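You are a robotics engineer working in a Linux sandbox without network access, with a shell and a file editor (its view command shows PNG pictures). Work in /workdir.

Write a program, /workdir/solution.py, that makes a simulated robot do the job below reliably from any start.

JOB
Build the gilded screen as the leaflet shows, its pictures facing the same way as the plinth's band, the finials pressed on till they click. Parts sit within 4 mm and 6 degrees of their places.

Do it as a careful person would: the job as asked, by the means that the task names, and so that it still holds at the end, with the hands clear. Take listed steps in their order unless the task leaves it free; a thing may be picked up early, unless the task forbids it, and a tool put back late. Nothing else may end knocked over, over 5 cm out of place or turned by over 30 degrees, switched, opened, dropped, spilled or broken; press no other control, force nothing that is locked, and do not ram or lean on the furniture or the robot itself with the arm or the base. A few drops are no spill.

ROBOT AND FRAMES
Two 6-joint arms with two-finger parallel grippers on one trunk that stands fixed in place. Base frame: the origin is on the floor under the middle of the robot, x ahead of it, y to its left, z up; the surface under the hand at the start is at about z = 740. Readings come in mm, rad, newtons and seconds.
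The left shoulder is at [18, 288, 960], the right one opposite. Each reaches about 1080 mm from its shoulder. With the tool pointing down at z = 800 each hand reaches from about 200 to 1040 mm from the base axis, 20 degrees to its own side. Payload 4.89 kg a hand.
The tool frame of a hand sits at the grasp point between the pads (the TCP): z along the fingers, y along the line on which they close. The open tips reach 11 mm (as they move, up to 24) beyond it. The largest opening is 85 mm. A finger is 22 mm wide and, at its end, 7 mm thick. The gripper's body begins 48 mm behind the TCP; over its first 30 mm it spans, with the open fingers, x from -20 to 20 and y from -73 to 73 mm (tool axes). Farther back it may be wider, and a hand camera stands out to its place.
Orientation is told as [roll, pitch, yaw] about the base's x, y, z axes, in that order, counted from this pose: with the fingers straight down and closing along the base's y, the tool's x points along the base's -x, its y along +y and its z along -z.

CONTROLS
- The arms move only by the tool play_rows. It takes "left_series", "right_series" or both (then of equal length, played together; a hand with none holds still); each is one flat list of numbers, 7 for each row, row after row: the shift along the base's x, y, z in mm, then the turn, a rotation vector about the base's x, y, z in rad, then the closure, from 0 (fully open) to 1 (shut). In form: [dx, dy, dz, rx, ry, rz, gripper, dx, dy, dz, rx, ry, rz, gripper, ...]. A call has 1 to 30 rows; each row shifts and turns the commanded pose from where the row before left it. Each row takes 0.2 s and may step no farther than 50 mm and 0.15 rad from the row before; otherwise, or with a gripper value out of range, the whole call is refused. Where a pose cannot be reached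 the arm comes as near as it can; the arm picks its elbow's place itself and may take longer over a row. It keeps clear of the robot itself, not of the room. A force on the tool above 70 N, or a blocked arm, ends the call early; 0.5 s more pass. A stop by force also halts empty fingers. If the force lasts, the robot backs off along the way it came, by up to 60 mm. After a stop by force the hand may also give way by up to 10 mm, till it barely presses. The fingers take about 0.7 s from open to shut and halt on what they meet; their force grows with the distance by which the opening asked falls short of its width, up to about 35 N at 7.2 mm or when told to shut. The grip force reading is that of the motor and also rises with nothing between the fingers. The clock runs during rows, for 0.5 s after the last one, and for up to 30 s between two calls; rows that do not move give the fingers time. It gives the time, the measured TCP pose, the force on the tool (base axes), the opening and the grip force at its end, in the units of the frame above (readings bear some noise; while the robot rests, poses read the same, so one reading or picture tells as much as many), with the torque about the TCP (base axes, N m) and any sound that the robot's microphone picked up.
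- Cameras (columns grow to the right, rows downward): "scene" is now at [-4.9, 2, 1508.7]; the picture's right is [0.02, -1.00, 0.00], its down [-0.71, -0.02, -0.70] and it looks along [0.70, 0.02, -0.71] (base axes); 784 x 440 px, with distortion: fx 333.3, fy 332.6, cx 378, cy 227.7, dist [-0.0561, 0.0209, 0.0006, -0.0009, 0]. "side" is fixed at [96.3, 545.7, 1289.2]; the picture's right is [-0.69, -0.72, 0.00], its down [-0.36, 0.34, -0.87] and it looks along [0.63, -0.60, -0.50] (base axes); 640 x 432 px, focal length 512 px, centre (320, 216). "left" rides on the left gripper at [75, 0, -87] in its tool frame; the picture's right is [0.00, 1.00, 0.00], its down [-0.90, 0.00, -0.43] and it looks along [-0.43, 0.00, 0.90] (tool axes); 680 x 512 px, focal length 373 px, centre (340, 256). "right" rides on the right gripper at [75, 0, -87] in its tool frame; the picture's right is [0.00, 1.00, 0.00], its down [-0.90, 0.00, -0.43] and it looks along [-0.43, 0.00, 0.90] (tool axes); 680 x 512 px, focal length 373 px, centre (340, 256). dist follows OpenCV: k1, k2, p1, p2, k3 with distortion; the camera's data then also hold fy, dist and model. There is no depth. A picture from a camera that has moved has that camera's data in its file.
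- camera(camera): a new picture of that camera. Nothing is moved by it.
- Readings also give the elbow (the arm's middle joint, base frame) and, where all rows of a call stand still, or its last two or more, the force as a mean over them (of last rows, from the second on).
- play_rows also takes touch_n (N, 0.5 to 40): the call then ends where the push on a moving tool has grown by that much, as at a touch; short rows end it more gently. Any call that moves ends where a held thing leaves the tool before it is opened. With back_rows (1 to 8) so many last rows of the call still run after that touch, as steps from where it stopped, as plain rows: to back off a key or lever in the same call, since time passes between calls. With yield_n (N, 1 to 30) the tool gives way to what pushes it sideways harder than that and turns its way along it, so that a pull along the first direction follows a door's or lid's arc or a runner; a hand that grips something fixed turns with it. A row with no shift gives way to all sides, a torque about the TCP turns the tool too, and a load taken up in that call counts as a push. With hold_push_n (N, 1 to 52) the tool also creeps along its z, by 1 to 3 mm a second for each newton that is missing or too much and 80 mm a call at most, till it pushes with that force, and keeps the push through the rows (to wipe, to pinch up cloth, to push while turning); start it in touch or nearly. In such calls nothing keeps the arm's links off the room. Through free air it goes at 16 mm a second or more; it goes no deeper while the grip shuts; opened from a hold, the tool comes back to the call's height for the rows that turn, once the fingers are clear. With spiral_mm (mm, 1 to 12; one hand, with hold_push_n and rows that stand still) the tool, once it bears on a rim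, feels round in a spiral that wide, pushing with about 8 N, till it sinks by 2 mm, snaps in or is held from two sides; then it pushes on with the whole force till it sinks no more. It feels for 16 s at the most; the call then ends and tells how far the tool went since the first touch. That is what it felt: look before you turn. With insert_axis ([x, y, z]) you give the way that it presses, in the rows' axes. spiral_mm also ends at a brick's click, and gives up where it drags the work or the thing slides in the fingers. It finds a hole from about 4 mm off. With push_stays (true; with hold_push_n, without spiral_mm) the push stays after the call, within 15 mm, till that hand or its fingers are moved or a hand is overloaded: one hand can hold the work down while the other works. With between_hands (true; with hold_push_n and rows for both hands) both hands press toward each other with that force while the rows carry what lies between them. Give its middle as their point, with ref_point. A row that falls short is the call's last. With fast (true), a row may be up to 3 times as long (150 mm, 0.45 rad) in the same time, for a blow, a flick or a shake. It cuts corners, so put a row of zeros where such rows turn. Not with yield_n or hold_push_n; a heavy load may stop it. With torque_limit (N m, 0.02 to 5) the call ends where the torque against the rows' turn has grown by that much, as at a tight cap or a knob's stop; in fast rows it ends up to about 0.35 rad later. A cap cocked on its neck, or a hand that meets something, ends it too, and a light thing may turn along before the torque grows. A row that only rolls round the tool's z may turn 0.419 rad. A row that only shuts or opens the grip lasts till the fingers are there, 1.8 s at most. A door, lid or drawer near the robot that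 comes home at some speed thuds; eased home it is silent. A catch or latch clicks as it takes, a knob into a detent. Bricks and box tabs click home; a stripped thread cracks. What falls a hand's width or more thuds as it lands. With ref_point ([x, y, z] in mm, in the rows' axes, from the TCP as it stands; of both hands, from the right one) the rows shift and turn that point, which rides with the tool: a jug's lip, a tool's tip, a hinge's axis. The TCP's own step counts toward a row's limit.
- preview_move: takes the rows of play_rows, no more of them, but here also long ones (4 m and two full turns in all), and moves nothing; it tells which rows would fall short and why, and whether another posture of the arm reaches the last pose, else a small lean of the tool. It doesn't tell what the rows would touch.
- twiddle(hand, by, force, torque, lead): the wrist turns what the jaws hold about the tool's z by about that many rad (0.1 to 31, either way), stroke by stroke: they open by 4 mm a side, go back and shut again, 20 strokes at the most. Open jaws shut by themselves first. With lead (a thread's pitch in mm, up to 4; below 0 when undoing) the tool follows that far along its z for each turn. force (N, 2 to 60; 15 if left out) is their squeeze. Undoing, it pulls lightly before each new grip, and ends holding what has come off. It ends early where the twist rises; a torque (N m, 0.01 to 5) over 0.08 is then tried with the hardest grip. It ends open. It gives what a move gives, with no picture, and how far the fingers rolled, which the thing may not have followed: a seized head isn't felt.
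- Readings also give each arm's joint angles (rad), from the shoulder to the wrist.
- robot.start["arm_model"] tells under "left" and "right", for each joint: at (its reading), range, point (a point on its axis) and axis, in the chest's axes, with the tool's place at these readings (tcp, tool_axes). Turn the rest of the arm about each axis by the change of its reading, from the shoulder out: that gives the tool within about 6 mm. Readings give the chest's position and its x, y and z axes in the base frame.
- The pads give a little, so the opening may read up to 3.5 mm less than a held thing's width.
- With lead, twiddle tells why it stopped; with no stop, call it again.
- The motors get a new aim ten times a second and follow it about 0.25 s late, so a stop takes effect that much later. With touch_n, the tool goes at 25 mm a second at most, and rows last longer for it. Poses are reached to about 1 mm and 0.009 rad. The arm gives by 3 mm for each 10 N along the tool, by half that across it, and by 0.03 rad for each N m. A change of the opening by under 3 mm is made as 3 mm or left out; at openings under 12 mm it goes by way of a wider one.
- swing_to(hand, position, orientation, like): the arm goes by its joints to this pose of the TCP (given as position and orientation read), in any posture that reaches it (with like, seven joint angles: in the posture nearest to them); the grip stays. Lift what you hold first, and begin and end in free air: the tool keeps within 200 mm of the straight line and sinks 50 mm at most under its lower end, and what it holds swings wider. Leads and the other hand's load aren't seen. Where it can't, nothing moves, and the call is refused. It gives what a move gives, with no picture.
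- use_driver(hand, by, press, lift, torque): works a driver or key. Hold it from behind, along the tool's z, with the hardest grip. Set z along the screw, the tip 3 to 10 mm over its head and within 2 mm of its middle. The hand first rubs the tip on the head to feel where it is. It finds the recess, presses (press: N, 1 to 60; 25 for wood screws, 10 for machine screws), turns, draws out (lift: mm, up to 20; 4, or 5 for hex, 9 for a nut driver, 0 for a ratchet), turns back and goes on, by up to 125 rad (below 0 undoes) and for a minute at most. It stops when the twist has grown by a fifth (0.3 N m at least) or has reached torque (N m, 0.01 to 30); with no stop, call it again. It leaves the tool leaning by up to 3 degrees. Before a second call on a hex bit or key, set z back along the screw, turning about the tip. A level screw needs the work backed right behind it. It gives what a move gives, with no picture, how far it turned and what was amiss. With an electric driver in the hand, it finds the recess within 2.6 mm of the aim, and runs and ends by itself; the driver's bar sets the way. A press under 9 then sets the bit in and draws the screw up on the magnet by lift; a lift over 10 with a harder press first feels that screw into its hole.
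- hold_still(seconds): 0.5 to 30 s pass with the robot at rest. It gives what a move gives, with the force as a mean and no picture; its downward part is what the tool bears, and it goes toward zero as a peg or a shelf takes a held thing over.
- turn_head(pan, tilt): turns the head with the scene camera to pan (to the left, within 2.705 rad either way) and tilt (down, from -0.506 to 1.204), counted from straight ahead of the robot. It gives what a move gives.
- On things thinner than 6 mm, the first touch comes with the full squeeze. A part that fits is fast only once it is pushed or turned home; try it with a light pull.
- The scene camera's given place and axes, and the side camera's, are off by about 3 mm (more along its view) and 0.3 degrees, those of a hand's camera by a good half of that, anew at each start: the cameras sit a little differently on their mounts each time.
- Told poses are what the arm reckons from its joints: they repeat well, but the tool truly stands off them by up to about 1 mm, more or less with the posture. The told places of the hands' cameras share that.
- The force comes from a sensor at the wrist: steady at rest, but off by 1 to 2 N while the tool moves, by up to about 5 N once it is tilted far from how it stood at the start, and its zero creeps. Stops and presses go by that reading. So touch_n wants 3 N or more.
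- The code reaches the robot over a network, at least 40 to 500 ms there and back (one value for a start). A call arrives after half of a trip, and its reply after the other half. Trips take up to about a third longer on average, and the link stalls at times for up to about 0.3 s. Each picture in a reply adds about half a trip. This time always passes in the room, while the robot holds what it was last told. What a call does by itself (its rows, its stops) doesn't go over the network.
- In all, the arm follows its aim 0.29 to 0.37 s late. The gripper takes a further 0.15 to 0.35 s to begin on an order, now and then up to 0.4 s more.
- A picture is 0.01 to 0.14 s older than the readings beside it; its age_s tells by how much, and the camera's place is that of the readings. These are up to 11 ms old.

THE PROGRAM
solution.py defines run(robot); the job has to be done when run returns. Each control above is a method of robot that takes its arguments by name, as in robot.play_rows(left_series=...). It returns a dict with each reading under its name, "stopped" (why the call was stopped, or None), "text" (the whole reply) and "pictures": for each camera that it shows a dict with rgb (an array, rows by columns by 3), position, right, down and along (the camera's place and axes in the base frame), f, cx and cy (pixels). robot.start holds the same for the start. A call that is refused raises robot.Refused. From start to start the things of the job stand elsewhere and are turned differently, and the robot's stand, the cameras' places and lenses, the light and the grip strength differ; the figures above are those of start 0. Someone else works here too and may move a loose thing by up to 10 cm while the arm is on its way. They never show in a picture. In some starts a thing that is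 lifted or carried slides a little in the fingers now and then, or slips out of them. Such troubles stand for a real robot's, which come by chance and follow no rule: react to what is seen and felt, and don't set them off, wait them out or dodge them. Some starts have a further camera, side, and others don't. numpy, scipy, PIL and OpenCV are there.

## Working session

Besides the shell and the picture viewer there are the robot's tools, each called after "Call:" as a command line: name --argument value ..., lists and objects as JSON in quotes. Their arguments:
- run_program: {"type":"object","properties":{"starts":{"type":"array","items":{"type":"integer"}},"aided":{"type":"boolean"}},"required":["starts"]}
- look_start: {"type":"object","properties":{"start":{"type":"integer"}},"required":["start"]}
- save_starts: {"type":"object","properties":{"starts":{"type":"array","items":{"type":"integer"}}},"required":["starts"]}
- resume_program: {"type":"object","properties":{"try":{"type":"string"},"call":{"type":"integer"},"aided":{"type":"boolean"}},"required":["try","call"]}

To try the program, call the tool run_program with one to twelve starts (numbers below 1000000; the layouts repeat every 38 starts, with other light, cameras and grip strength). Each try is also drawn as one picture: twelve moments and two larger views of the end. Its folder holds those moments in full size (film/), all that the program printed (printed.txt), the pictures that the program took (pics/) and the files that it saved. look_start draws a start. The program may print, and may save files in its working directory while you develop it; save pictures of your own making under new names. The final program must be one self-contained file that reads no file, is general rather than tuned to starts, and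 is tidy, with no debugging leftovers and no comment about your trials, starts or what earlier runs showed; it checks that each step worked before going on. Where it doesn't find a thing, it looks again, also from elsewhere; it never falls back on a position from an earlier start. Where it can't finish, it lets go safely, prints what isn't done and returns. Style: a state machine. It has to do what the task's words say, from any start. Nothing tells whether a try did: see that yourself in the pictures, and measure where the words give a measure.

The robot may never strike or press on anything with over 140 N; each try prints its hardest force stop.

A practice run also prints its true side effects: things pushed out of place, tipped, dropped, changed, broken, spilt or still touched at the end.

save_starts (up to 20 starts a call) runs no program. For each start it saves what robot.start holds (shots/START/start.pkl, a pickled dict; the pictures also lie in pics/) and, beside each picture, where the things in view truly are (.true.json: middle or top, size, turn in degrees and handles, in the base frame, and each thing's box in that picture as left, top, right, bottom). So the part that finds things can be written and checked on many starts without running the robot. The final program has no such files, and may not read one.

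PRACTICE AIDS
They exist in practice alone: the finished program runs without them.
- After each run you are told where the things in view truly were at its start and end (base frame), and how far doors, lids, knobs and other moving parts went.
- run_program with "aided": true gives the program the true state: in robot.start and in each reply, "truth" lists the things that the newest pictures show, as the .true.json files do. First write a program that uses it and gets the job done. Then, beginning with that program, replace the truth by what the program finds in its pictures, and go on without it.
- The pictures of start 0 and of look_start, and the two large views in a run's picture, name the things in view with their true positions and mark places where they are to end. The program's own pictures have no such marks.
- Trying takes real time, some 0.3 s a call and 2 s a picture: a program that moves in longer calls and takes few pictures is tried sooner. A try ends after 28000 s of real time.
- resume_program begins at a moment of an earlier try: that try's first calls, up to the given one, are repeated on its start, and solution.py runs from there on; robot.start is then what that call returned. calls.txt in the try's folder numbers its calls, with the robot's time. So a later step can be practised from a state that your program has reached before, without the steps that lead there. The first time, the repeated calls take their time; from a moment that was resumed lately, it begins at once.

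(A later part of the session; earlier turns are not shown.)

```bash
cd /workdir && cat src/d_arm.py src/f_hand.py
```

```text
# ------------------------------------------------------------------ the robot's build

WIDEST = 85.0
CAMERA = np.array([75.0, 0.0, -87.0])


def finger_tip(opening):
    """How far the finger tips reach beyond the TCP."""
    return np.sqrt(57.15 ** 2 - (opening / 2 - 6) ** 2) - 33


def finger_boxes(opening):
    """The fingers and their linkage, in the tool's frame."""
    pad, tip, outer = opening / 2, finger_tip(opening), 63 + opening / 8
    boxes = [box((-20, 20), (-outer, outer), (-90, -48))]
    for side in (-1, 1):
        boxes += [box((-11, 11), side * np.array([pad, pad + 7.5]), (tip - 38, tip)),
                  box((-8, 8), side * np.array([pad + 7, pad + 14]), (tip - 38, tip - 6)),
                  box((-17, 17), side * np.array([pad, pad + 32]), (tip - 55, tip - 36)),
                  box((-20, 20), side * np.array([pad, (pad + 36 + outer) / 2]), (-60, tip - 54))]
    return boxes


HAND_BOXES = [box((-38, 38), (-38, 38), (-200, -97)), box((-56, 30), (-17, 17), (-128, -84)),
              box((30, 104), (-19, 19), (-135, -81))]


def gripper_boxes(tool, opening):
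    return placed(tool, finger_boxes(opening) + HAND_BOXES)


def pad_marks(opening):
    """The lines on the finger pads by which a hand's camera is calibrated."""
    pad, tip = opening / 2 + 0.4, finger_tip(opening)
    marks = []
    for side in (-1, 1):
        marks += [line((x, side * (pad + y), tip - 35.5), (x, side * (pad + y), tip - 5), 1.5)
                  for x, y in ((-10.9, 0), (11, 1.3), (11, 6.6))]
        marks += [line((-6, side * pad, tip), (6, side * pad, tip), 1.5),
                  line((-9, side * pad, tip - 37.5), (9, side * pad, tip - 37.5), 2),
                  line((11, side * (pad + 1.8), tip - 37.5), (11, side * (pad + 6.1), tip - 37.5), 0.7)]
    return Shape(marks=marks)


def link(start, end, across, radius):
    """A box round one link of an arm."""
    frame = facing((start + end) / 2, unit(end - start), across)
    return frame, np.array([radius, radius, norm(end - start) / 2 + radius])


class Arm:
    """Where the links of one arm stand for a pose of its tool, with the elbow up."""

    UPPER, FORE, WRIST, HAND, OFFSET = 425.0, 392.0, 100.0, 242.0, 134.0
    BEND = 4.74

    def __init__(self, base):
        self.base = base
        self.offset = -np.sign(base[1]) * self.OFFSET

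    def wrist(self, position, along):
        """The wrist's centre, the axis of the elbow, and the tool's x when it is not twisted."""
        centre = position - self.HAND * along
        x, y, _ = centre - self.base
        across = heading(np.arctan2(y, x) - np.arcsin(self.offset / max(np.hypot(x, y), 150)) + QUARTER)
        return centre, across, unit(cross(across, along))

    def twist(self, tool):
        _, _, zero = self.wrist(tool[:3, 3], tool[:3, 2])
        return np.arctan2(-zero @ tool[:3, 1], zero @ tool[:3, 0])

    def forearm(self, centre, across, zero):
        """The two ends of the forearm: at the elbow and at the wrist."""
        end = centre + self.WRIST * zero - self.offset * across
        reach, ahead = norm(end - self.base), unit(end - self.base)
        foot = min((self.UPPER ** 2 - self.FORE ** 2 + reach ** 2) / (2 * reach), self.UPPER)
        return self.base + foot * ahead + np.sqrt(self.UPPER ** 2 - foot ** 2) * cross(ahead, across), end

    def spare(self, tool):
        """About how many mm the pose lies inside what the arm reaches in this posture."""
        centre, across, zero = self.wrist(tool[:3, 3], tool[:3, 2])
        elbow, end = self.forearm(centre, across, zero)
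        reach, ahead = norm(end - self.base), cross(across, Z)
        bend = (QUARTER + np.arctan2(elbow[2] - end[2], (end - elbow) @ ahead)
                + np.arctan2(-zero[2], -zero @ ahead))
        return min(self.UPPER + self.FORE - 6 - reach, reach - 260, centre[0] - 240, 500 * (self.BEND - bend),
                   300 * (2.98 - abs(self.twist(tool))), 600 * (0.92 - abs(across @ tool[:3, 2])),
                   300 * (0.3 - tool[2, 2]))

    def boxes(self, tool):
        centre, across, zero = self.wrist(tool[:3, 3], tool[:3, 2])
        elbow, end = self.forearm(centre, across, zero)
        knuckle, aside = centre + self.WRIST * zero, self.offset * across
        return [link(centre, centre + 30 * tool[:3, 2], zero, 44), link(centre, knuckle, across, 44),
                link(knuckle, end, zero, 44), link(elbow, end, across, 48),
                link(self.base + aside, elbow + aside, across, 62)]

    def path(self, start, goal, step, turn=0.13):
        """Poses on a straight line, turning the way that keeps the wrist within its range."""
        swing = unit(np.cross(start[:3, 2], goal[:3, 2])) * angle_between(start[:3, 2], goal[:3, 2])
        first, last = self.twist(start), self.twist(goal)
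        count = 1 + int(norm(goal[:3, 3] - start[:3, 3]) / step)
        while True:
            poses = [start]
            for share in np.arange(1, count + 1) / count:
                position = start[:3, 3] + share * (goal[:3, 3] - start[:3, 3])
                along = pose(turn=share * swing)[:3, :3] @ start[:3, 2]
                zero = self.wrist(position, along)[2]
                poses.append(facing(position, along, cross(along, zero))
                             @ spin(Z, first + share * (last - first)))
            most = max(norm(turn_between(a, b)) for a, b in zip(poses, poses[1:]))
            if most <= turn or count > 150:
                return poses[1:]
            count = int(count * most / turn) + 1


# ------------------------------------------------------------------ moving a hand

# The clearance kept by each box of a hand: palm, fingers, wrist with camera, arm.
MARGINS = np.array([4] + [0.8, 2, 3, 3] * 2 + [4] * 3 + [15] * 5)
# How far a hand stands back before it takes a part, how far once it is clear, and how much it opens to let go.
STANDOFF, CLEAR, RELEASE = 35.0, 70.0, 9.0
# How far from the tool's axis a camera has its target, clear of the fingers.
AIM = 0.25
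SIGHTS = np.array([heading(turn) * np.cos(dip) - Z * np.sin(dip)
                   for dip in (0.3, 0.55, 0.75, 0.98, 1.2, 1.45) for turn in np.arange(24) * np.pi / 12])
# How near the two grippers may come to each other.
HAND_GAP = 5.0
# The motors' aim moves in whole mm and in turns of this size.
TURN_STEP = np.radians(0.5)


class Trouble(Exception):
    """A step did not go as planned; the job looks again and makes a new plan."""


def back(tool, distance):
    return tool @ pose(-distance * Z)


def raised(frame, height):
    return shifted(frame, height * Z)


def apart(first, second):
    """How far two poses are from each other, with a turn counted as a way."""
    return norm(first[:3, 3] - second[:3, 3]) + 100 * norm(turn_between(first, second))


def on_grid(start, goal):
    """The pose nearest to a goal that whole steps of the motors' aim lead to."""
    turn = np.round(turn_between(start, goal) / TURN_STEP) * TURN_STEP
    return pose(start[:3, 3] + np.round(goal[:3, 3] - start[:3, 3]), pose(turn=turn)[:3, :3] @ start[:3, :3])


class Link:
    """Calls the robot's controls and keeps its newest readings."""

    def __init__(self, robot):
        self.robot = robot
        self.readings = dict(robot.start)
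        self.heard = []

    def call(self, control, **arguments):
        try:
            reply = getattr(self.robot, control)(**arguments)
        except self.robot.Refused as refusal:
            raise Trouble(f'{control} was refused: {refusal}') from refusal
        self.readings.update(reply)
        self.heard.append(str(reply.get('heard')))
        return reply

    def clicked(self):
        return any('snap' in sound or 'click' in sound for sound in self.heard)


class Hand:
    """One arm with its gripper, its camera and the part that it holds."""

    def __init__(self, side, link):
        self.side, self.link = side, link
        start = link.readings
        self.arm = Arm(np.add(start['arm_model'][side]['point'][0], start['chest position']))
        self.home = facing((440, np.sign(self.arm.base[1]) * 590, 1100), -Z, Y)
        self.parked = self.boxes(self.home, WIDEST)
        self.asked = WIDEST
        self.tried = []
        self.correction, self.neutral = np.eye(4), NEUTRAL
        self.part, self.grip = None, None
        self.other = None

    def reading(self, name):
        return np.array(self.link.readings[f'{self.side}_{name}'], float)

    @property
    def tool(self):
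        turn = Rotation.from_euler('xyz', self.reading('orientation')).as_matrix()
        return pose(self.reading('position'), turn * (-1, 1, -1))

    @property
    def opening(self):
        return float(np.clip(self.reading('width'), 0, WIDEST))

    def boxes(self, tool, opening):
        return gripper_boxes(tool, opening) + self.arm.boxes(tool)

    def load(self, tool):
        return placed(tool @ self.grip, self.part.kind.shape.hull) if self.part else []

    def body(self):
        """Boxes round the arm and its load as they stand."""
        return self.boxes(self.tool, self.opening) + self.load(self.tool)

    def room(self, tool, opening, obstacles):
        """About how many mm the hand has to spare at a pose; below 0 where it can't stand.

        The other arm's home is always kept free.
        """
        spare = self.arm.spare(tool)
        if spare < 0:
            return spare
        return min(spare / 2, (gaps(self.boxes(tool, opening), obstacles + self.other.parked) - MARGINS).min())

    def stretch(self, tool):
        """The cost of a pose near the end of the arm's reach; it has to be reached from above, too."""
        spare = self.arm.spare(raised(tool, 30))
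        return 1.5 * max(1 - spare / 30, 0) if spare >= 0 else np.inf

    def wariness(self, tool):
        """The cost of a grasp for being like those that this hand has tried in vain."""
        return sum(2.5 * np.exp(-apart(tool, tried) / 60) for tried in self.tried)

    def least_room(self, tools, opening, obstacles):
        least = np.inf
        for tool in tools:
            least = min(least, self.room(tool, opening, obstacles))
            if least < 0:
                break
        return least

    def calibrate(self):
        """Finds how the camera sits off its told place, from the open finger pads in its picture."""
        view, pads, tool = View(self.picture()), pad_marks(self.opening), self.tool
        right, down, along = view.told[:3, :3].T
        found = scan(pads, [tool], lattice((right, 6, 0.5), (down, 6, 0.5), (along, 9, 1)), [view], 0.27)[0][1]
        rough = pose(view.told[:3, :3].T @ (tool[:3, 3] - found[:3, 3]))
        change, _ = adjust([(view, pads, (), lambda x: inverse(view.told @ rough @ nudge(x)) @ tool)],
                           [3, 3, 3, 0.002, 0.002, 0.002], (3, 3, 2, 2, 1.5, 1.5))
        self.correction = rough @ nudge(change)

    def picture(self):
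        return self.link.call('camera', camera=self.side)['pictures'][self.side]

    def look(self):
        blockers = self.other.boxes(self.other.tool, self.other.opening)
        return View(self.picture(), self.correction, placed(self.tool, finger_boxes(self.opening)),
                    blockers, self.neutral)

    def play(self, poses, **options):
        """Moves through poses, one to a row, and comes to rest; returns the last reply."""
        poses = [self.tool] + poses + (poses[-1:] or [self.tool])
        rows = [[*(b[:3, 3] - a[:3, 3]), *turn_between(a, b), 1 - self.asked / WIDEST]
                for a, b in zip(poses, poses[1:])]
        for batch in np.array_split(rows, 1 + (len(rows) - 1) // 30):
            reply = self.link.call('play_rows', **{f'{self.side}_series': batch.ravel().tolist()}, **options)
            if self.part and self.opening < 4:
                name, self.part = self.part.kind.name, None
                raise Trouble(f'the {name} slipped out of the {self.side} hand')
            if reply['stopped']:
                break
        return reply

    def move(self, *goals, step=40.0, **options):
        """Goes straight from goal to goal through free air."""
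        for goal in goals:
            reply = self.play(self.arm.path(self.tool, on_grid(self.tool, goal), step), **options)
            if reply['stopped'] or apart(self.tool, goal) > 15:
                raise Trouble(f'the {self.side} hand fell short of its goal: {reply["stopped"]}')

    def aim(self, goal):
        """Brings the sole of the held part to where a goal has it, leaning a little if that helps."""
        sole = apply(self.grip, self.part.kind.sole)

        def offsets(tool):
            return apply(goal, sole) - apply(tool, sole)

        def miss(tool):
            return np.linalg.norm(offsets(tool) * (1, 1, 0.2), axis=1).max() + 15 * norm(turn_between(tool, goal))

        for _ in range(3):
            leans = lattice((X, TURN_STEP, TURN_STEP), (Y, TURN_STEP, TURN_STEP))
            turned = [pose(turn=lean) @ on_grid(self.tool, goal) for lean in leans]
            best = min((on_grid(self.tool, shifted(tool, offsets(tool).mean(0))) for tool in turned), key=miss)
            if miss(self.tool) < miss(best) + 0.3:
                break
            self.move(best, step=4, touch_n=8)

    def feel(self, goal, force, step=4.0):
        """Goes toward a pose till the push has grown by force; returns how many mm are left."""
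        self.play(self.arm.path(self.tool, on_grid(self.tool, goal), step, 0.04), touch_n=force)
        return norm(self.tool[:3, 3] - goal[:3, 3])

    def open_to(self, opening):
        self.asked = float(np.clip(opening, 0, WIDEST))
        self.play([self.tool])

    def seize(self, part, grasp):
        """Moves in on a part by touch and shuts the fingers on it."""
        tool = part.pose @ grasp.tool
        self.move(back(tool, STANDOFF), step=8)
        if self.feel(tool, 5, step=3) > 2.5:
            raise Trouble(f'the fingers met something beside the {part.kind.name}')
        self.open_to(0)
        if abs(self.opening - grasp.width) > 3.5:
            raise Trouble(f'the fingers closed to {self.opening:.0f} mm instead of {grasp.width:.0f} mm')
        self.part, self.grip = part, inverse(grasp.tool)

    def regrip(self, held):
        """Notes the pose at which the held part is seen; how a finial is rolled doesn't matter."""
        if self.part.kind is FINIAL:
            held = facing(held[:3, 3], held[:3, 2], (self.tool @ self.grip)[:3, 1])
        self.grip = inverse(self.tool) @ held
        return held

    def let_go(self, width=None):
        """Opens a little wider than the part is, and draws back along the fingers as far as the arm allows."""
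        self.part = None
        self.open_to((width or self.opening) + RELEASE)
        way = (back(self.tool, far) for far in np.linspace(0, CLEAR, 6)[1:])
        self.play(list(itertools.takewhile(lambda tool: self.arm.spare(tool) > -10, way)))

    def goes(self, goal, obstacles, roomy=False):
        """Goes to a pose round the obstacles and the other arm; tells whether there was a way.

        Unless a roomy way is asked for, a narrow one is gone slowly and by touch.
        """
        if apart(self.tool, goal) < 1:
            return True
        if self.room(goal, self.opening, self.other.body()) < 0:
            return False
        router = Router(self, goal, obstacles + self.other.body())
        chain = router.plain(0.1)
        if chain:
            self.move(*chain)
        elif not roomy:
            chain = router.plain(0.02) or router.winding(0.02) or router.plain(0) or router.winding(0)
            self.move(*chain or [], step=15, touch_n=12)
        return bool(chain)

    def spread(self, opening, obstacles):
        """Sets the empty fingers to an opening, at the nearest place where they have room for that."""
        if abs(opening - self.asked) < 1:
            return
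        widths, others = np.linspace(self.opening, opening, 4), obstacles + self.other.body()
        places = (self.tool, back(self.tool, 50), raised(self.tool, 80), raised(self.tool, 160))
        self.travel(next((place for place in places if all(self.room(place, width, others) > 2 for width in widths)),
                         self.home), obstacles)
        self.open_to(opening)

    def travel(self, goal, obstacles, opening=None):
        """Goes to a pose round the obstacles, with an opening; the other arm makes way where it has to."""
        if opening is not None:
            self.spread(opening, obstacles)
        if not self.goes(goal, obstacles):
            if self.other.part or apart(self.other.tool, self.other.home) < 20:
                raise Trouble(f'no free way for the {self.side} hand')
            if not (self.other.goes(self.other.home, obstacles) and self.goes(goal, obstacles)):
                raise Trouble(f'the other arm bars the way of the {self.side} hand')

    def viewpoints(self, target, distance, obstacles, cost, like):
        """Free poses that show a target from different sides, as (cost, pose), the best first.

        cost(eye) rates a place of the camera; the wrist is turned much as in the pose like.
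        """
        eyes = target - distance * SIGHTS
        prices, waiting, given = [cost(eye) for eye in eyes], [], []
        for index in np.argsort(prices):
            waiting.sort(key=lambda entry: entry[0])
            while waiting and waiting[0][0] <= prices[index]:
                total, tool = waiting.pop(0)
                if (all(apart(tool, other) > 100 for other in given)
                        and all(self.room(tool, opening, obstacles) > 12 for opening in (WIDEST, 40))):
                    given.append(tool)
                    yield total, tool
            level = facing(eyes[index], SIGHTS[index], np.cross(Z, SIGHTS[index]))
            for roll in np.arange(8) * np.pi / 4:
                tool = level @ spin(Z, roll) @ spin(Y, AIM) @ pose(-CAMERA)
                waiting.append((prices[index] + 0.1 * abs(self.arm.twist(tool) - self.arm.twist(like)), tool))

    def visit(self, viewpoints, obstacles):
        """Goes with open fingers to the first of some viewpoints that it can get to; tells whether it did."""
        self.spread(WIDEST, obstacles)
        return any(self.goes(tool, obstacles, roomy=True) for _, tool in itertools.islice(viewpoints, 4))


class Router:
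    """Finds a chain of straight moves that takes a hand to a goal.

    The way keeps 10 mm clear; near an end that has less, the clearance grows by widening for each mm.
    """

    def __init__(self, hand, goal, obstacles):
        self.hand, self.obstacles, self.known = hand, obstacles, {}
        self.start, self.goal, self.opening = hand.tool, goal, hand.opening
        self.ends = [(tool, min(self.room(tool), 2) - 1) for tool in (self.start, goal)]

    def room(self, tool):
        room, load = self.hand.room(tool, self.opening, self.obstacles), self.hand.load(tool)
        return min(room, gaps(load, self.obstacles).min()) if load else room

    def is_free(self, first, second, widening):
        key = first.tobytes(), second.tobytes(), widening
            self.known[key] = all(
                self.room(tool) >= min([10] + [least + widening * apart(tool, end) for end, least in self.ends])
                for tool in self.hand.arm.path(first, second, 15, 0.07))

    def escapes(self, tool, widening):
        """Short chains that lead from a pose toward free air."""
        homeward = unit((self.hand.arm.base - tool[:3, 3]) * (1, 1, 0))
        chains = [[tool]]
        for way in (Z, -tool[:3, 2], unit(Z + homeward), unit(Z - X)):
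            steps = (shifted(tool, far * way) for far in (40, 90, 150, 220))
            chains += [[tool, step] for step in
                       itertools.takewhile(lambda step: self.is_free(tool, step, widening), steps)]
        return chains

    def plain(self, widening):
        """The shortest free chain by way of escapes and a place in mid-air, or None."""
        halfway = self.hand.arm.path(self.start, self.goal, 20)
        halfway = halfway[len(halfway) // 2]
        middles = [[], [self.hand.home]] + [[pose((x, halfway[1, 3], z), halfway[:3, :3])]
                                            for x, z in ((480, 1000), (480, 1120), (620, 1080))]
        chains = [out + middle + into[::-1] for out, middle, into in itertools.product(
            self.escapes(self.start, widening), middles, self.escapes(self.goal, widening))]
        chains.sort(key=lambda chain: sum(30 + apart(a, b) for a, b in zip(chain, chain[1:])))
        return next((chain[1:] for chain in chains
                     if all(self.is_free(a, b, widening) for a, b in zip(chain, chain[1:]))), None)

    def winding(self, widening):
        """A free chain found by growing random branches from both ends till they meet, or None."""
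        chance, trees = np.random.default_rng(0), ([[self.start]], [[self.goal]])
        for turn in range(600):
            own, other = trees[turn % 2], trees[1 - turn % 2]
            chain = max((own[index] for index in chance.integers(len(own), size=3)), key=lambda chain: chain[-1][2, 3])
            size = chance.uniform(0.2, 1)
            step = shifted(chain[-1], size * chance.normal((0, 0, 40), 30)) @ pose(turn=size * chance.normal(0, 0.2, 3))
            if self.is_free(chain[-1], step, widening):
                own.append(chain + [step])
                nearest = min(other, key=lambda rival: apart(rival[-1], step))
                if self.is_free(step, nearest[-1], widening):
                    return (own[-1] + nearest[::-1] if turn % 2 == 0 else nearest + own[-1][::-1])[1:]
        return None
```

```bash
cd /workdir && cat src/g_scene.py
```

```text
# ------------------------------------------------------------------ finding things

def about(frame, point, turn):
    """The pose turned about one of its own points by a rotation vector in the base's axes."""
    pivot = pose(apply(frame, point))
    return pivot @ pose(turn=turn) @ inverse(pivot) @ frame


def find_plinth(view):
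    """Where a picture from afar most likely shows the plinth, and how well it matches there."""
    cells = np.array([650, 0, 740 - TABLE_TOP]) + lattice((X, 350, 5), (Y, 500, 5))
    cells = cells[view.sees(cells)]
    view.neutral = (0.08, 0.08, np.median(view.tint[..., 2]) + 0.2)
    share = np.mean([view.shows('dark', cells + shift) for shift in lattice((X, 25, 25), (Y, 25, 25))], 0)
    guesses = []
    for tile in tiles(cells[share > 0.4], 120):
        frames = [pose(tile.mean(0), yaw * Z) for yaw in np.arange(-1.56, 1.57, 0.06)]
        guesses.append(scan(PLINTH, frames, tile - tile.mean(0), [view], 3)[0][1])
    fits = [refine(PLINTH, guess, [view], [8, 8, 1, 1e-3, 1e-3, 0.05]) for guess in guesses]
    return max(fits, key=lambda fit: fit[1], default=(None, 0))


def inward(points, support):
    """How far points lie within the outline of an upright box, seen from above."""
    middle, half = support
    return (half - np.abs(points - middle[:3, 3]))[..., :2].min(-1)


def tiles(points, size):
    """The points, sorted into squares."""
    _, labels = np.unique(np.floor(points[:, :2] / size), axis=0, return_inverse=True)
    return [points[labels.ravel() == label] for label in range(labels.max(initial=-1) + 1)]


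def best_views(views, shape, frame, solids, most):
    """The views that show the most of a shape."""
    points = apply(frame, np.vstack([corners(shape.hull), shape.hull[0][0][:3, 3]]))
    middle = points.mean(0)
    worth = [view.sees(points, solids).mean() ** 2 / norm(middle - view.eye) for view in views]
    return [views[i] for i in np.argsort(worth)[::-1][:most] if worth[i] > 0.2 * max(worth)]


def paint_share(kind, frame, views, solids):
    """The share of a part's faces that the views show in the right paint."""
    right = seen = 0
    for view, (paint, points, normal) in itertools.product(views, kind.paints):
        points = apply(frame, points)
        keep = view.sees(points, solids)
        if normal is not None:
            keep &= unit(view.eye - points) @ (frame[:3, :3] @ normal) > 0.2
        if keep.any():
            right, seen = right + view.shows(paint, points[keep]).sum(), seen + keep.sum()
    return right / seen if seen else np.nan


def close_in(kind, shape, frame, views, solids, sigma, axes, steps):
    """Scans for a part round a pose with ever finer steps, up to twice sigma along and about the axes."""
    extent = 2 * np.array(sigma, float)
    levers, axes = kind.levers(frame, axes), axes[:3, :3].T
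    for step in steps:
        shifts = lattice(*((axis, most, step) for axis, most in zip(axes, extent)))
        turns = [0 * X] + [side * size * axis for axis, lever, most in zip(axes, levers, extent[3:])
                           for size in np.arange(1, most * lever / step + 0.3) * step / lever for side in (-1, 1)]
        frames = [about(frame, kind.centre, turn) for turn in turns]
        found = scan(shape, frames, shifts, views, 0.6 * step, solids, pull=0.003)
        frame = max(found, key=lambda entry: entry[0] - 0.05 * norm(turn_between(frame, entry[1])))[1]
        extent = np.minimum(extent, np.r_[[1.2 * step] * 3, 2.2 * step / levers])
    return frame


def polish(kind, shape, frame, views, solids, sigma, axes=UPRIGHT):
    """The best fit of a part within about twice sigma of a pose, and the share of its edges that match."""
    centre = apply(frame, kind.centre)
    step = 2.2 * np.mean([norm(view.eye - centre) / view.focal[0] for view in views])
    starts = [frame] + [close_in(kind, shape, frame, views, solids, sigma, axes, steps)
                        for steps in ((step, step), (2 * step, 1.5 * step, step))]
    fits = [refine(shape, start, views, sigma, solids, axes, kind.centre) for start in starts]
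    return max(fits, key=lambda fit: fit[1] - 0.4 * norm(turn_between(frame, fit[0])[:2]))


def best_polish(kind, frame, views, solids, sigmas, axes):
    """Fits a part within narrower and wider bounds; a fit farther off has to match better."""
    fits = [polish(kind, kind.shape, frame, views, solids, sigma, axes) for sigma in sigmas]
    return max(fits, key=lambda fit: fit[1] - min(0.01 * kind.moved(frame, fit[0]), 0.08))


def fit_resting(kind, shape, frame, views, solids, level, upright):
    """Fits a part that rests somewhere, taking it to be level unless a lean matches clearly better."""
    sigma, up = kind.sigma(frame, level, upright), max(frame[:3, :3].T, key=lambda axis: abs(axis[2]))
    tilt = np.cross(up, Z) * np.sign(up[2])
    flat, quality = frame, -1
    if kind is not FINIAL and norm(tilt) < 0.2:
        flat, quality = polish(kind, shape, about(frame, kind.centre, tilt), views, solids,
                               sigma * (1, 1, 1, 0.03, 0.03, 1))
    leaning, match = polish(kind, shape, frame, views, solids, sigma)
    return (leaning, match) if match > quality + 0.08 else (flat, quality)


class Body:
    """A shape at a pose in a joint fit; sigma bounds how it may move about its pivot."""

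    def __init__(self, shape, frame, blockers, sigma, pivot=None):
        self.shape, self.frame, self.blockers, self.sigma = shape, frame, blockers, sigma
        self.pivot = frame if pivot is None else pivot

    def moved(self, change):
        return self.pivot @ nudge(change) @ inverse(self.pivot) @ self.frame


def lock_on(view, bodies):
    """Shifts a camera across its view till the bodies' outlines lie on the picture's edges.

    Tells whether the picture shows enough of them for that; if not, the camera stays.
    A far shift has to match clearly better than a near one.
    """
    right, down = view.camera[:3, :2].T
    shifts, total = lattice((right, 27, 0.75), (down, 27, 0.75)), 0
    for body in bodies:
        points, normals = view.outline(body.shape, body.frame, body.blockers)
        total = total + view.score(apply(body.frame, points), normals, shifts, 0.6)
    total = total * np.interp(np.linalg.norm(shifts, axis=1), (9, 13), (1, 0.75))
    best = shifts[total.argmax()]
    locked = total.max() > total[np.linalg.norm(shifts - best, axis=1) > 3].max() + 15
    if locked:
        view.camera = shifted(view.camera, -best)
    return locked


def fit_together(views, bodies):
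    """Fits cameras and bodies to each other; returns the bodies' poses and how well each matches."""
    count = len(bodies)
    terms = [(view, body.shape, in_sight(view.eye, body.frame[:3, 3], body.shape.reach, body.blockers),
              lambda change, b=b, v=v: inverse(views[v].camera @ nudge(change[6 * (count + v):][:6]))
              @ bodies[b].moved(change[6 * b:][:6]))
             for b, body in enumerate(bodies) for v, view in enumerate(views)]
    sigma = [body.sigma for body in bodies] + [view.doubt for view in views]
    change, matches = adjust(terms, np.ravel(sigma), (3, 3, 2, 2, 1.5, 1.5))
    change, matches = change.reshape(-1, 6), matches.reshape(count, -1, 2).sum(1)
    for view, step in zip(views, change[count:]):
        view.camera = view.camera @ nudge(step)
    return [body.moved(step) for body, step in zip(bodies, change)], matches[:, 0] / (matches[:, 1] + 5)


class Part:
    """A loose part: where it was last seen, in what holder, and how well it matched."""

    def __init__(self, kind, frame, holder=(), quality=0.0):
        self.kind, self.pose, self.holder, self.quality = kind, frame, list(holder), quality

    @property
    def hull(self):
        return placed(self.pose, self.kind.shape.hull)

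    @property
    def centre(self):
        return apply(self.pose, self.kind.centre)


class Scene:
    """The jig with its slots, holders and leaflet, and the loose parts that are not in a hand."""

    def __init__(self, jig):
        self.jig, self.seen_from = jig, UPRIGHT
        self.steps = leaflet_steps()
        self.holders = []
        self.leaflet = placed(jig, [box((0, 110), (-330, 330), (0, 320), pose((135, 0, TABLE_TOP), 0.4 * Y))])
        self.parts = []

    def built(self, *kinds):
        """The filled slots, of these kinds or of all."""
        return [slot for step in self.steps for slot in step if slot.filled and (slot.kind in kinds or not kinds)]

    def next_slots(self):
        """The empty slots of the first step that is not complete."""
        empty = ([slot for slot in step if not slot.filled] for step in self.steps)
        return next(filter(None, empty), [])

    def solids(self, *without, holders=True):
        """Boxes round all that stands on the board or the table, except for some parts or slots."""
        return (placed(self.jig, PLINTH.cores) + (self.holders if holders else [])
                + [solid for part in self.parts if part not in without for solid in part.hull]
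                + [solid for slot in self.built() if slot not in without
                   for solid in placed(self.jig @ slot.seat, slot.kind.shape.hull)])

    def obstacles(self, *without):
        return self.solids(*without) + placed(self.jig, [BOARD, TABLE] + CLUTTER) + self.leaflet

    def ground(self, middle=(-40, 40, 0), reach=(260, 520)):
        """Points on which a part may rest: on the table, the board or the plinth."""
        flat = np.array(middle) * (1, 1, 0) + lattice((X, reach[0], 3), (Y, reach[1], 3))
        layers, free = [], np.ones(len(flat), bool)
        for height, support in ((0, PLINTH.hull[0]), (BOARD_TOP, BOARD), (TABLE_TOP, TABLE)):
            layers.append(flat[free & (inward(flat, support) > -3)] + height * Z)
            free &= inward(flat, support) < 3
        points = apply(self.jig, np.vstack(layers))
        return points[distance_to(points + 20 * Z, self.leaflet) > -3]

    def settled(self, part):
        """The part's pose, cleared of the few mm by which it seems to float above or sink into its support."""
        points = apply(inverse(self.jig) @ part.pose, part.kind.shape.points)
        floor = np.full(len(points), TABLE_TOP)
        for height, support in ((BOARD_TOP, BOARD), (0, PLINTH.hull[0])):
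            floor[inward(points, support) > 2] = height
        heights = [height for height in points[:, 2] - floor if abs(height) < 4]
        return part.pose if part.holder else raised(part.pose, -min(heights, default=0))

    def free_spots(self):
        """Places on the board in front of the plinth, the freest first."""
        points = apply(self.jig, spots((-110, 0, BOARD_TOP), (X, 20, 20), (Y, 320, 40)))
        freedom = np.minimum(distance_to(points, self.solids()), 70) - 0.02 * np.abs(points[:, 1])
        return points[np.argsort(-freedom)]

    def find_jig(self, views):
        """Fits the plinth to pictures from nearby; tells whether they show it."""
        frames = [self.jig @ spin(Z, yaw) for yaw in np.arange(-4, 5) * 0.02]
        solids = self.solids()[len(PLINTH.cores):]
        frame = scan(PLINTH, frames, lattice((X, 24, 2), (Y, 24, 2)), views, 1.6, solids)[0][1]
        frame, quality = refine(PLINTH, frame, views, [3, 3, 3, 1e-4, 1e-4, 0.02], solids)
        if quality > 0.3:
            self.move_jig(frame)
            self.seen_from = UPRIGHT
        return quality > 0.3

    def move_jig(self, frame):
        """Notes the jig's pose; where the board has been pushed, what rests on it has gone along."""
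        if apart(self.jig, frame) > 6:
            way = frame @ inverse(self.jig)
            for part in self.parts:
                if inward(apply(inverse(self.jig), part.centre), BOARD) > 0:
                    part.pose = way @ part.pose
            self.holders = placed(way, self.holders)
        self.jig = frame

    def board_tint(self, views, default):
        """The colour in which these views show the bare board."""
        board = apply(self.jig, spots((-110, 0, BOARD_TOP), (X, 40, 10), (Y, 380, 10)))
        tints = [tint for view in views for tint in sample(view.tint, view.project(board))[view.sees(board)]]
        return np.median(tints, 0) if len(tints) > 50 else default

    def find_leaflet(self, views):
        frames = [self.jig @ pose((170, 0, TABLE_TOP + 7), yaw * Z) @ spin(Y, lean)
                  for yaw in np.arange(-5, 6) * 0.04 for lean in (0.42, 0.5, 0.58)]
        shifts = lattice((self.jig[:3, 0], 50, 5), (self.jig[:3, 1], 140, 4))
        frame = scan(LEAFLET, frames, shifts, views, 5, self.solids())[0][1]
        frame, quality = refine(LEAFLET, frame, views, [10, 10, 5, 0.01, 0.1, 0.05], reaches=(8, 6, 4, 3, 2))
        if quality > 0.35:
            self.leaflet = placed(frame, LEAFLET.hull)

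    def guesses(self, kind, rest, views, ground):
        """Rough poses, as (score, pose), wherever the views show the telling paint."""
        solids, least = self.solids(holders=not rest.holder) + self.leaflet, min(2, len(views))
        points = ground + rest.key_height * Z
        votes = np.array([view.shows(rest.paint, points) & view.sees(points) for view in views])
        points, votes = points[votes.sum(0) >= least], votes[:, votes.sum(0) >= least]
        seen = np.array([view.sees(points, solids) for view in views])
        votes = (votes & seen).sum(0)
        points = points[(votes >= least) & (votes >= 0.35 * seen.sum(0))]
        shape = kind.shape.within(rest.holder)
        reach = np.hypot(*apply(rest.frame, corners(shape.hull))[:, :2].T).max()
        yaws = np.linspace(-np.pi, np.pi, int(reach * 0.8) + 1, endpoint=False)
        found = []
        for tile in tiles(points, 45):
            if len(tile) > 2:
                middle = tile.mean(0)
                frames = [pose(middle, yaw * Z) @ rest.frame for yaw in yaws]
                near = best_views(views, shape, frames[0], solids, 3)
                found += scan(shape, frames, tile - middle, near, 2.5, solids, 100)[:2]
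        return sorted(found, key=lambda guess: -guess[0])

    def missing(self, kind):
        return kind.count - len(self.built(kind)) - sum(part.kind is kind for part in self.parts)

    def search(self, kind, rests, views, ground):
        """Adds the missing parts of a kind, as far as the views show them resting in one of these ways."""
        wanted, fits = self.missing(kind), []
        for rest in rests:
            shape, solids, tried = kind.shape.within(rest.holder), self.solids(holders=not rest.holder), []
            for score, frame in self.guesses(kind, rest, views, ground):
                if score < 0.45 or len(tried) > 3 + 3 * wanted:
                    break
                guess, near = Part(kind, frame), best_views(views, shape, frame, solids, 4)
                if (sum(norm(guess.centre - other) < 12 for other in tried) < 2
                        and gaps(guess.hull[:1], solids).min() > -8
                        and not paint_share(kind, frame, near, solids) < 0.5):
                    tried.append(guess.centre)
                    frame, quality = fit_resting(kind, shape, frame, near, solids, 2.5, 2)
                    if quality > 0.42 and not paint_share(kind, frame, near, solids) < 0.6:
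                        fits.append(Part(kind, frame, rest.holder, quality))
        for part in sorted(fits, key=lambda part: -part.quality):
            if self.missing(kind) and gaps(part.hull[:1], self.solids(holders=not part.holder)).min() > -3.5:
                self.parts.append(part)
                for holder in placed(part.pose, part.holder):
                    self.holders = [old for old in self.holders if gaps([old], [holder])[0] > -8] + [holder]

    def take_stock(self, views, ground):
        """Forgets parts that have gone; looks for the missing ones as they usually rest, then as fallen."""
        for part in list(self.parts):
            near = best_views(views, part.kind.shape, part.pose, self.solids(part), 3)
            if (len(near) > 1 and np.linalg.norm(ground - part.centre, axis=1).min() < part.kind.radius + 30
                    and not self.follow(part, near[::-1], 1.5, 1)):
                self.parts.remove(part)
        for fallen, kind in itertools.product((False, True), KINDS):
            if self.missing(kind):
                self.search(kind, [rest for rest in kind.rests if rest.fallen == fallen], views, ground)

    def follow(self, part, views, level, upright):
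        """Fits a loose part anew, as the last view has it; tells whether each view shows it there."""
        kind, shape = part.kind, part.kind.shape.within(part.holder)
        solids = [solid for solid in self.solids(part) if distance_to(part.centre[None], [solid])[0] > 0]
        fits = []
        for scale in (1, 2.5):
            frame, _ = fit_resting(kind, shape, part.pose, views, solids, scale * level, upright)
            frames, matches = zip(*(refine(shape, frame, [view], [0.7] * 3 + [1e-3] * 3, solids, reaches=(3, 2, 1.5))
                                    for view in views))
            fits.append((min(matches), frames[-1]))
            if min(matches) > 0.5:
                break
        part.quality, frame = max(fits, key=lambda fit: fit[0])
        if part.quality < (0.62 if paint_share(kind, frame, views, solids) < 0.5 else 0.38):
            return False
        part.pose = frame
        return True

    def measure(self, views, slot, frame, sigmas, tool=None):
        """Fits the cameras, the screen's frame and one part near its slot together.

        The part is in the fingers if the pose of a tool is given. All is then taken to be where the
        first view shows it; where that one doesn't show the screen, it goes by what its camera last
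        saw. Returns the part's pose, the pose that its anchors leave for it, and the share of its
        edges that match.
        """
        kind, told = slot.kind, views[0].camera
        others = [other for other in self.built(POST, BEAM) if other is not slot]
        hull, solids = placed(frame, kind.shape.hull), self.solids(slot)
        bodies = [Body(PLINTH, self.jig, solids[len(PLINTH.cores):] + hull, [1e-4] * 6)]
        bodies += [Body(other.kind.shape, self.jig @ other.seat, self.solids(slot, other) + hull,
                        [0.5, 0.5, 0.2, 0.003, 0.003, 2 / other.kind.shape.hull[0][1][1] ** 2]) for other in others]
        for view in views[1:]:
            before = view.eye
            if not lock_on(view, bodies):
                views = views[:1]
            elif norm(view.eye - before) > 7:
                views[0].camera, self.seen_from = shifted(told, view.eye - before), UPRIGHT
        if lock_on(views[0], bodies):
            self.seen_from = told
        elif apart(told, self.seen_from) < 100:
            views[0].doubt *= 0.15
        fit_together(views, bodies)
        frame, axes = (frame, UPRIGHT) if tool is None else (views[0].camera @ inverse(told) @ frame, tool)
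        frame, _ = best_polish(kind, frame, views, solids, sigmas, axes)
        bodies.append(Body(kind.shape, frame, solids, sigmas[0], pose(apply(frame, kind.centre), axes[:3, :3])))
        frames, quality = fit_together(views, bodies)
        joint = apply(self.jig, slot.joint)
        offsets = [apply(frames[1 + others.index(other)] @ inverse(self.jig @ other.seat), joint) - joint
                   for other in slot.anchors]
        seat = shifted(self.jig @ slot.seat, np.mean(offsets or [0 * X], 0) * (1, 1, 0))
        drift = told @ inverse(views[0].camera)
        level = pose(apply(drift, joint), turn_between(UPRIGHT, drift) * Z) @ pose(-joint)
        self.move_jig(raised(level @ self.jig, -level[2, 3]))
        for view in views:
            view.camera = level @ view.camera
        return level @ frames[-1], level @ seat, quality[-1]
```

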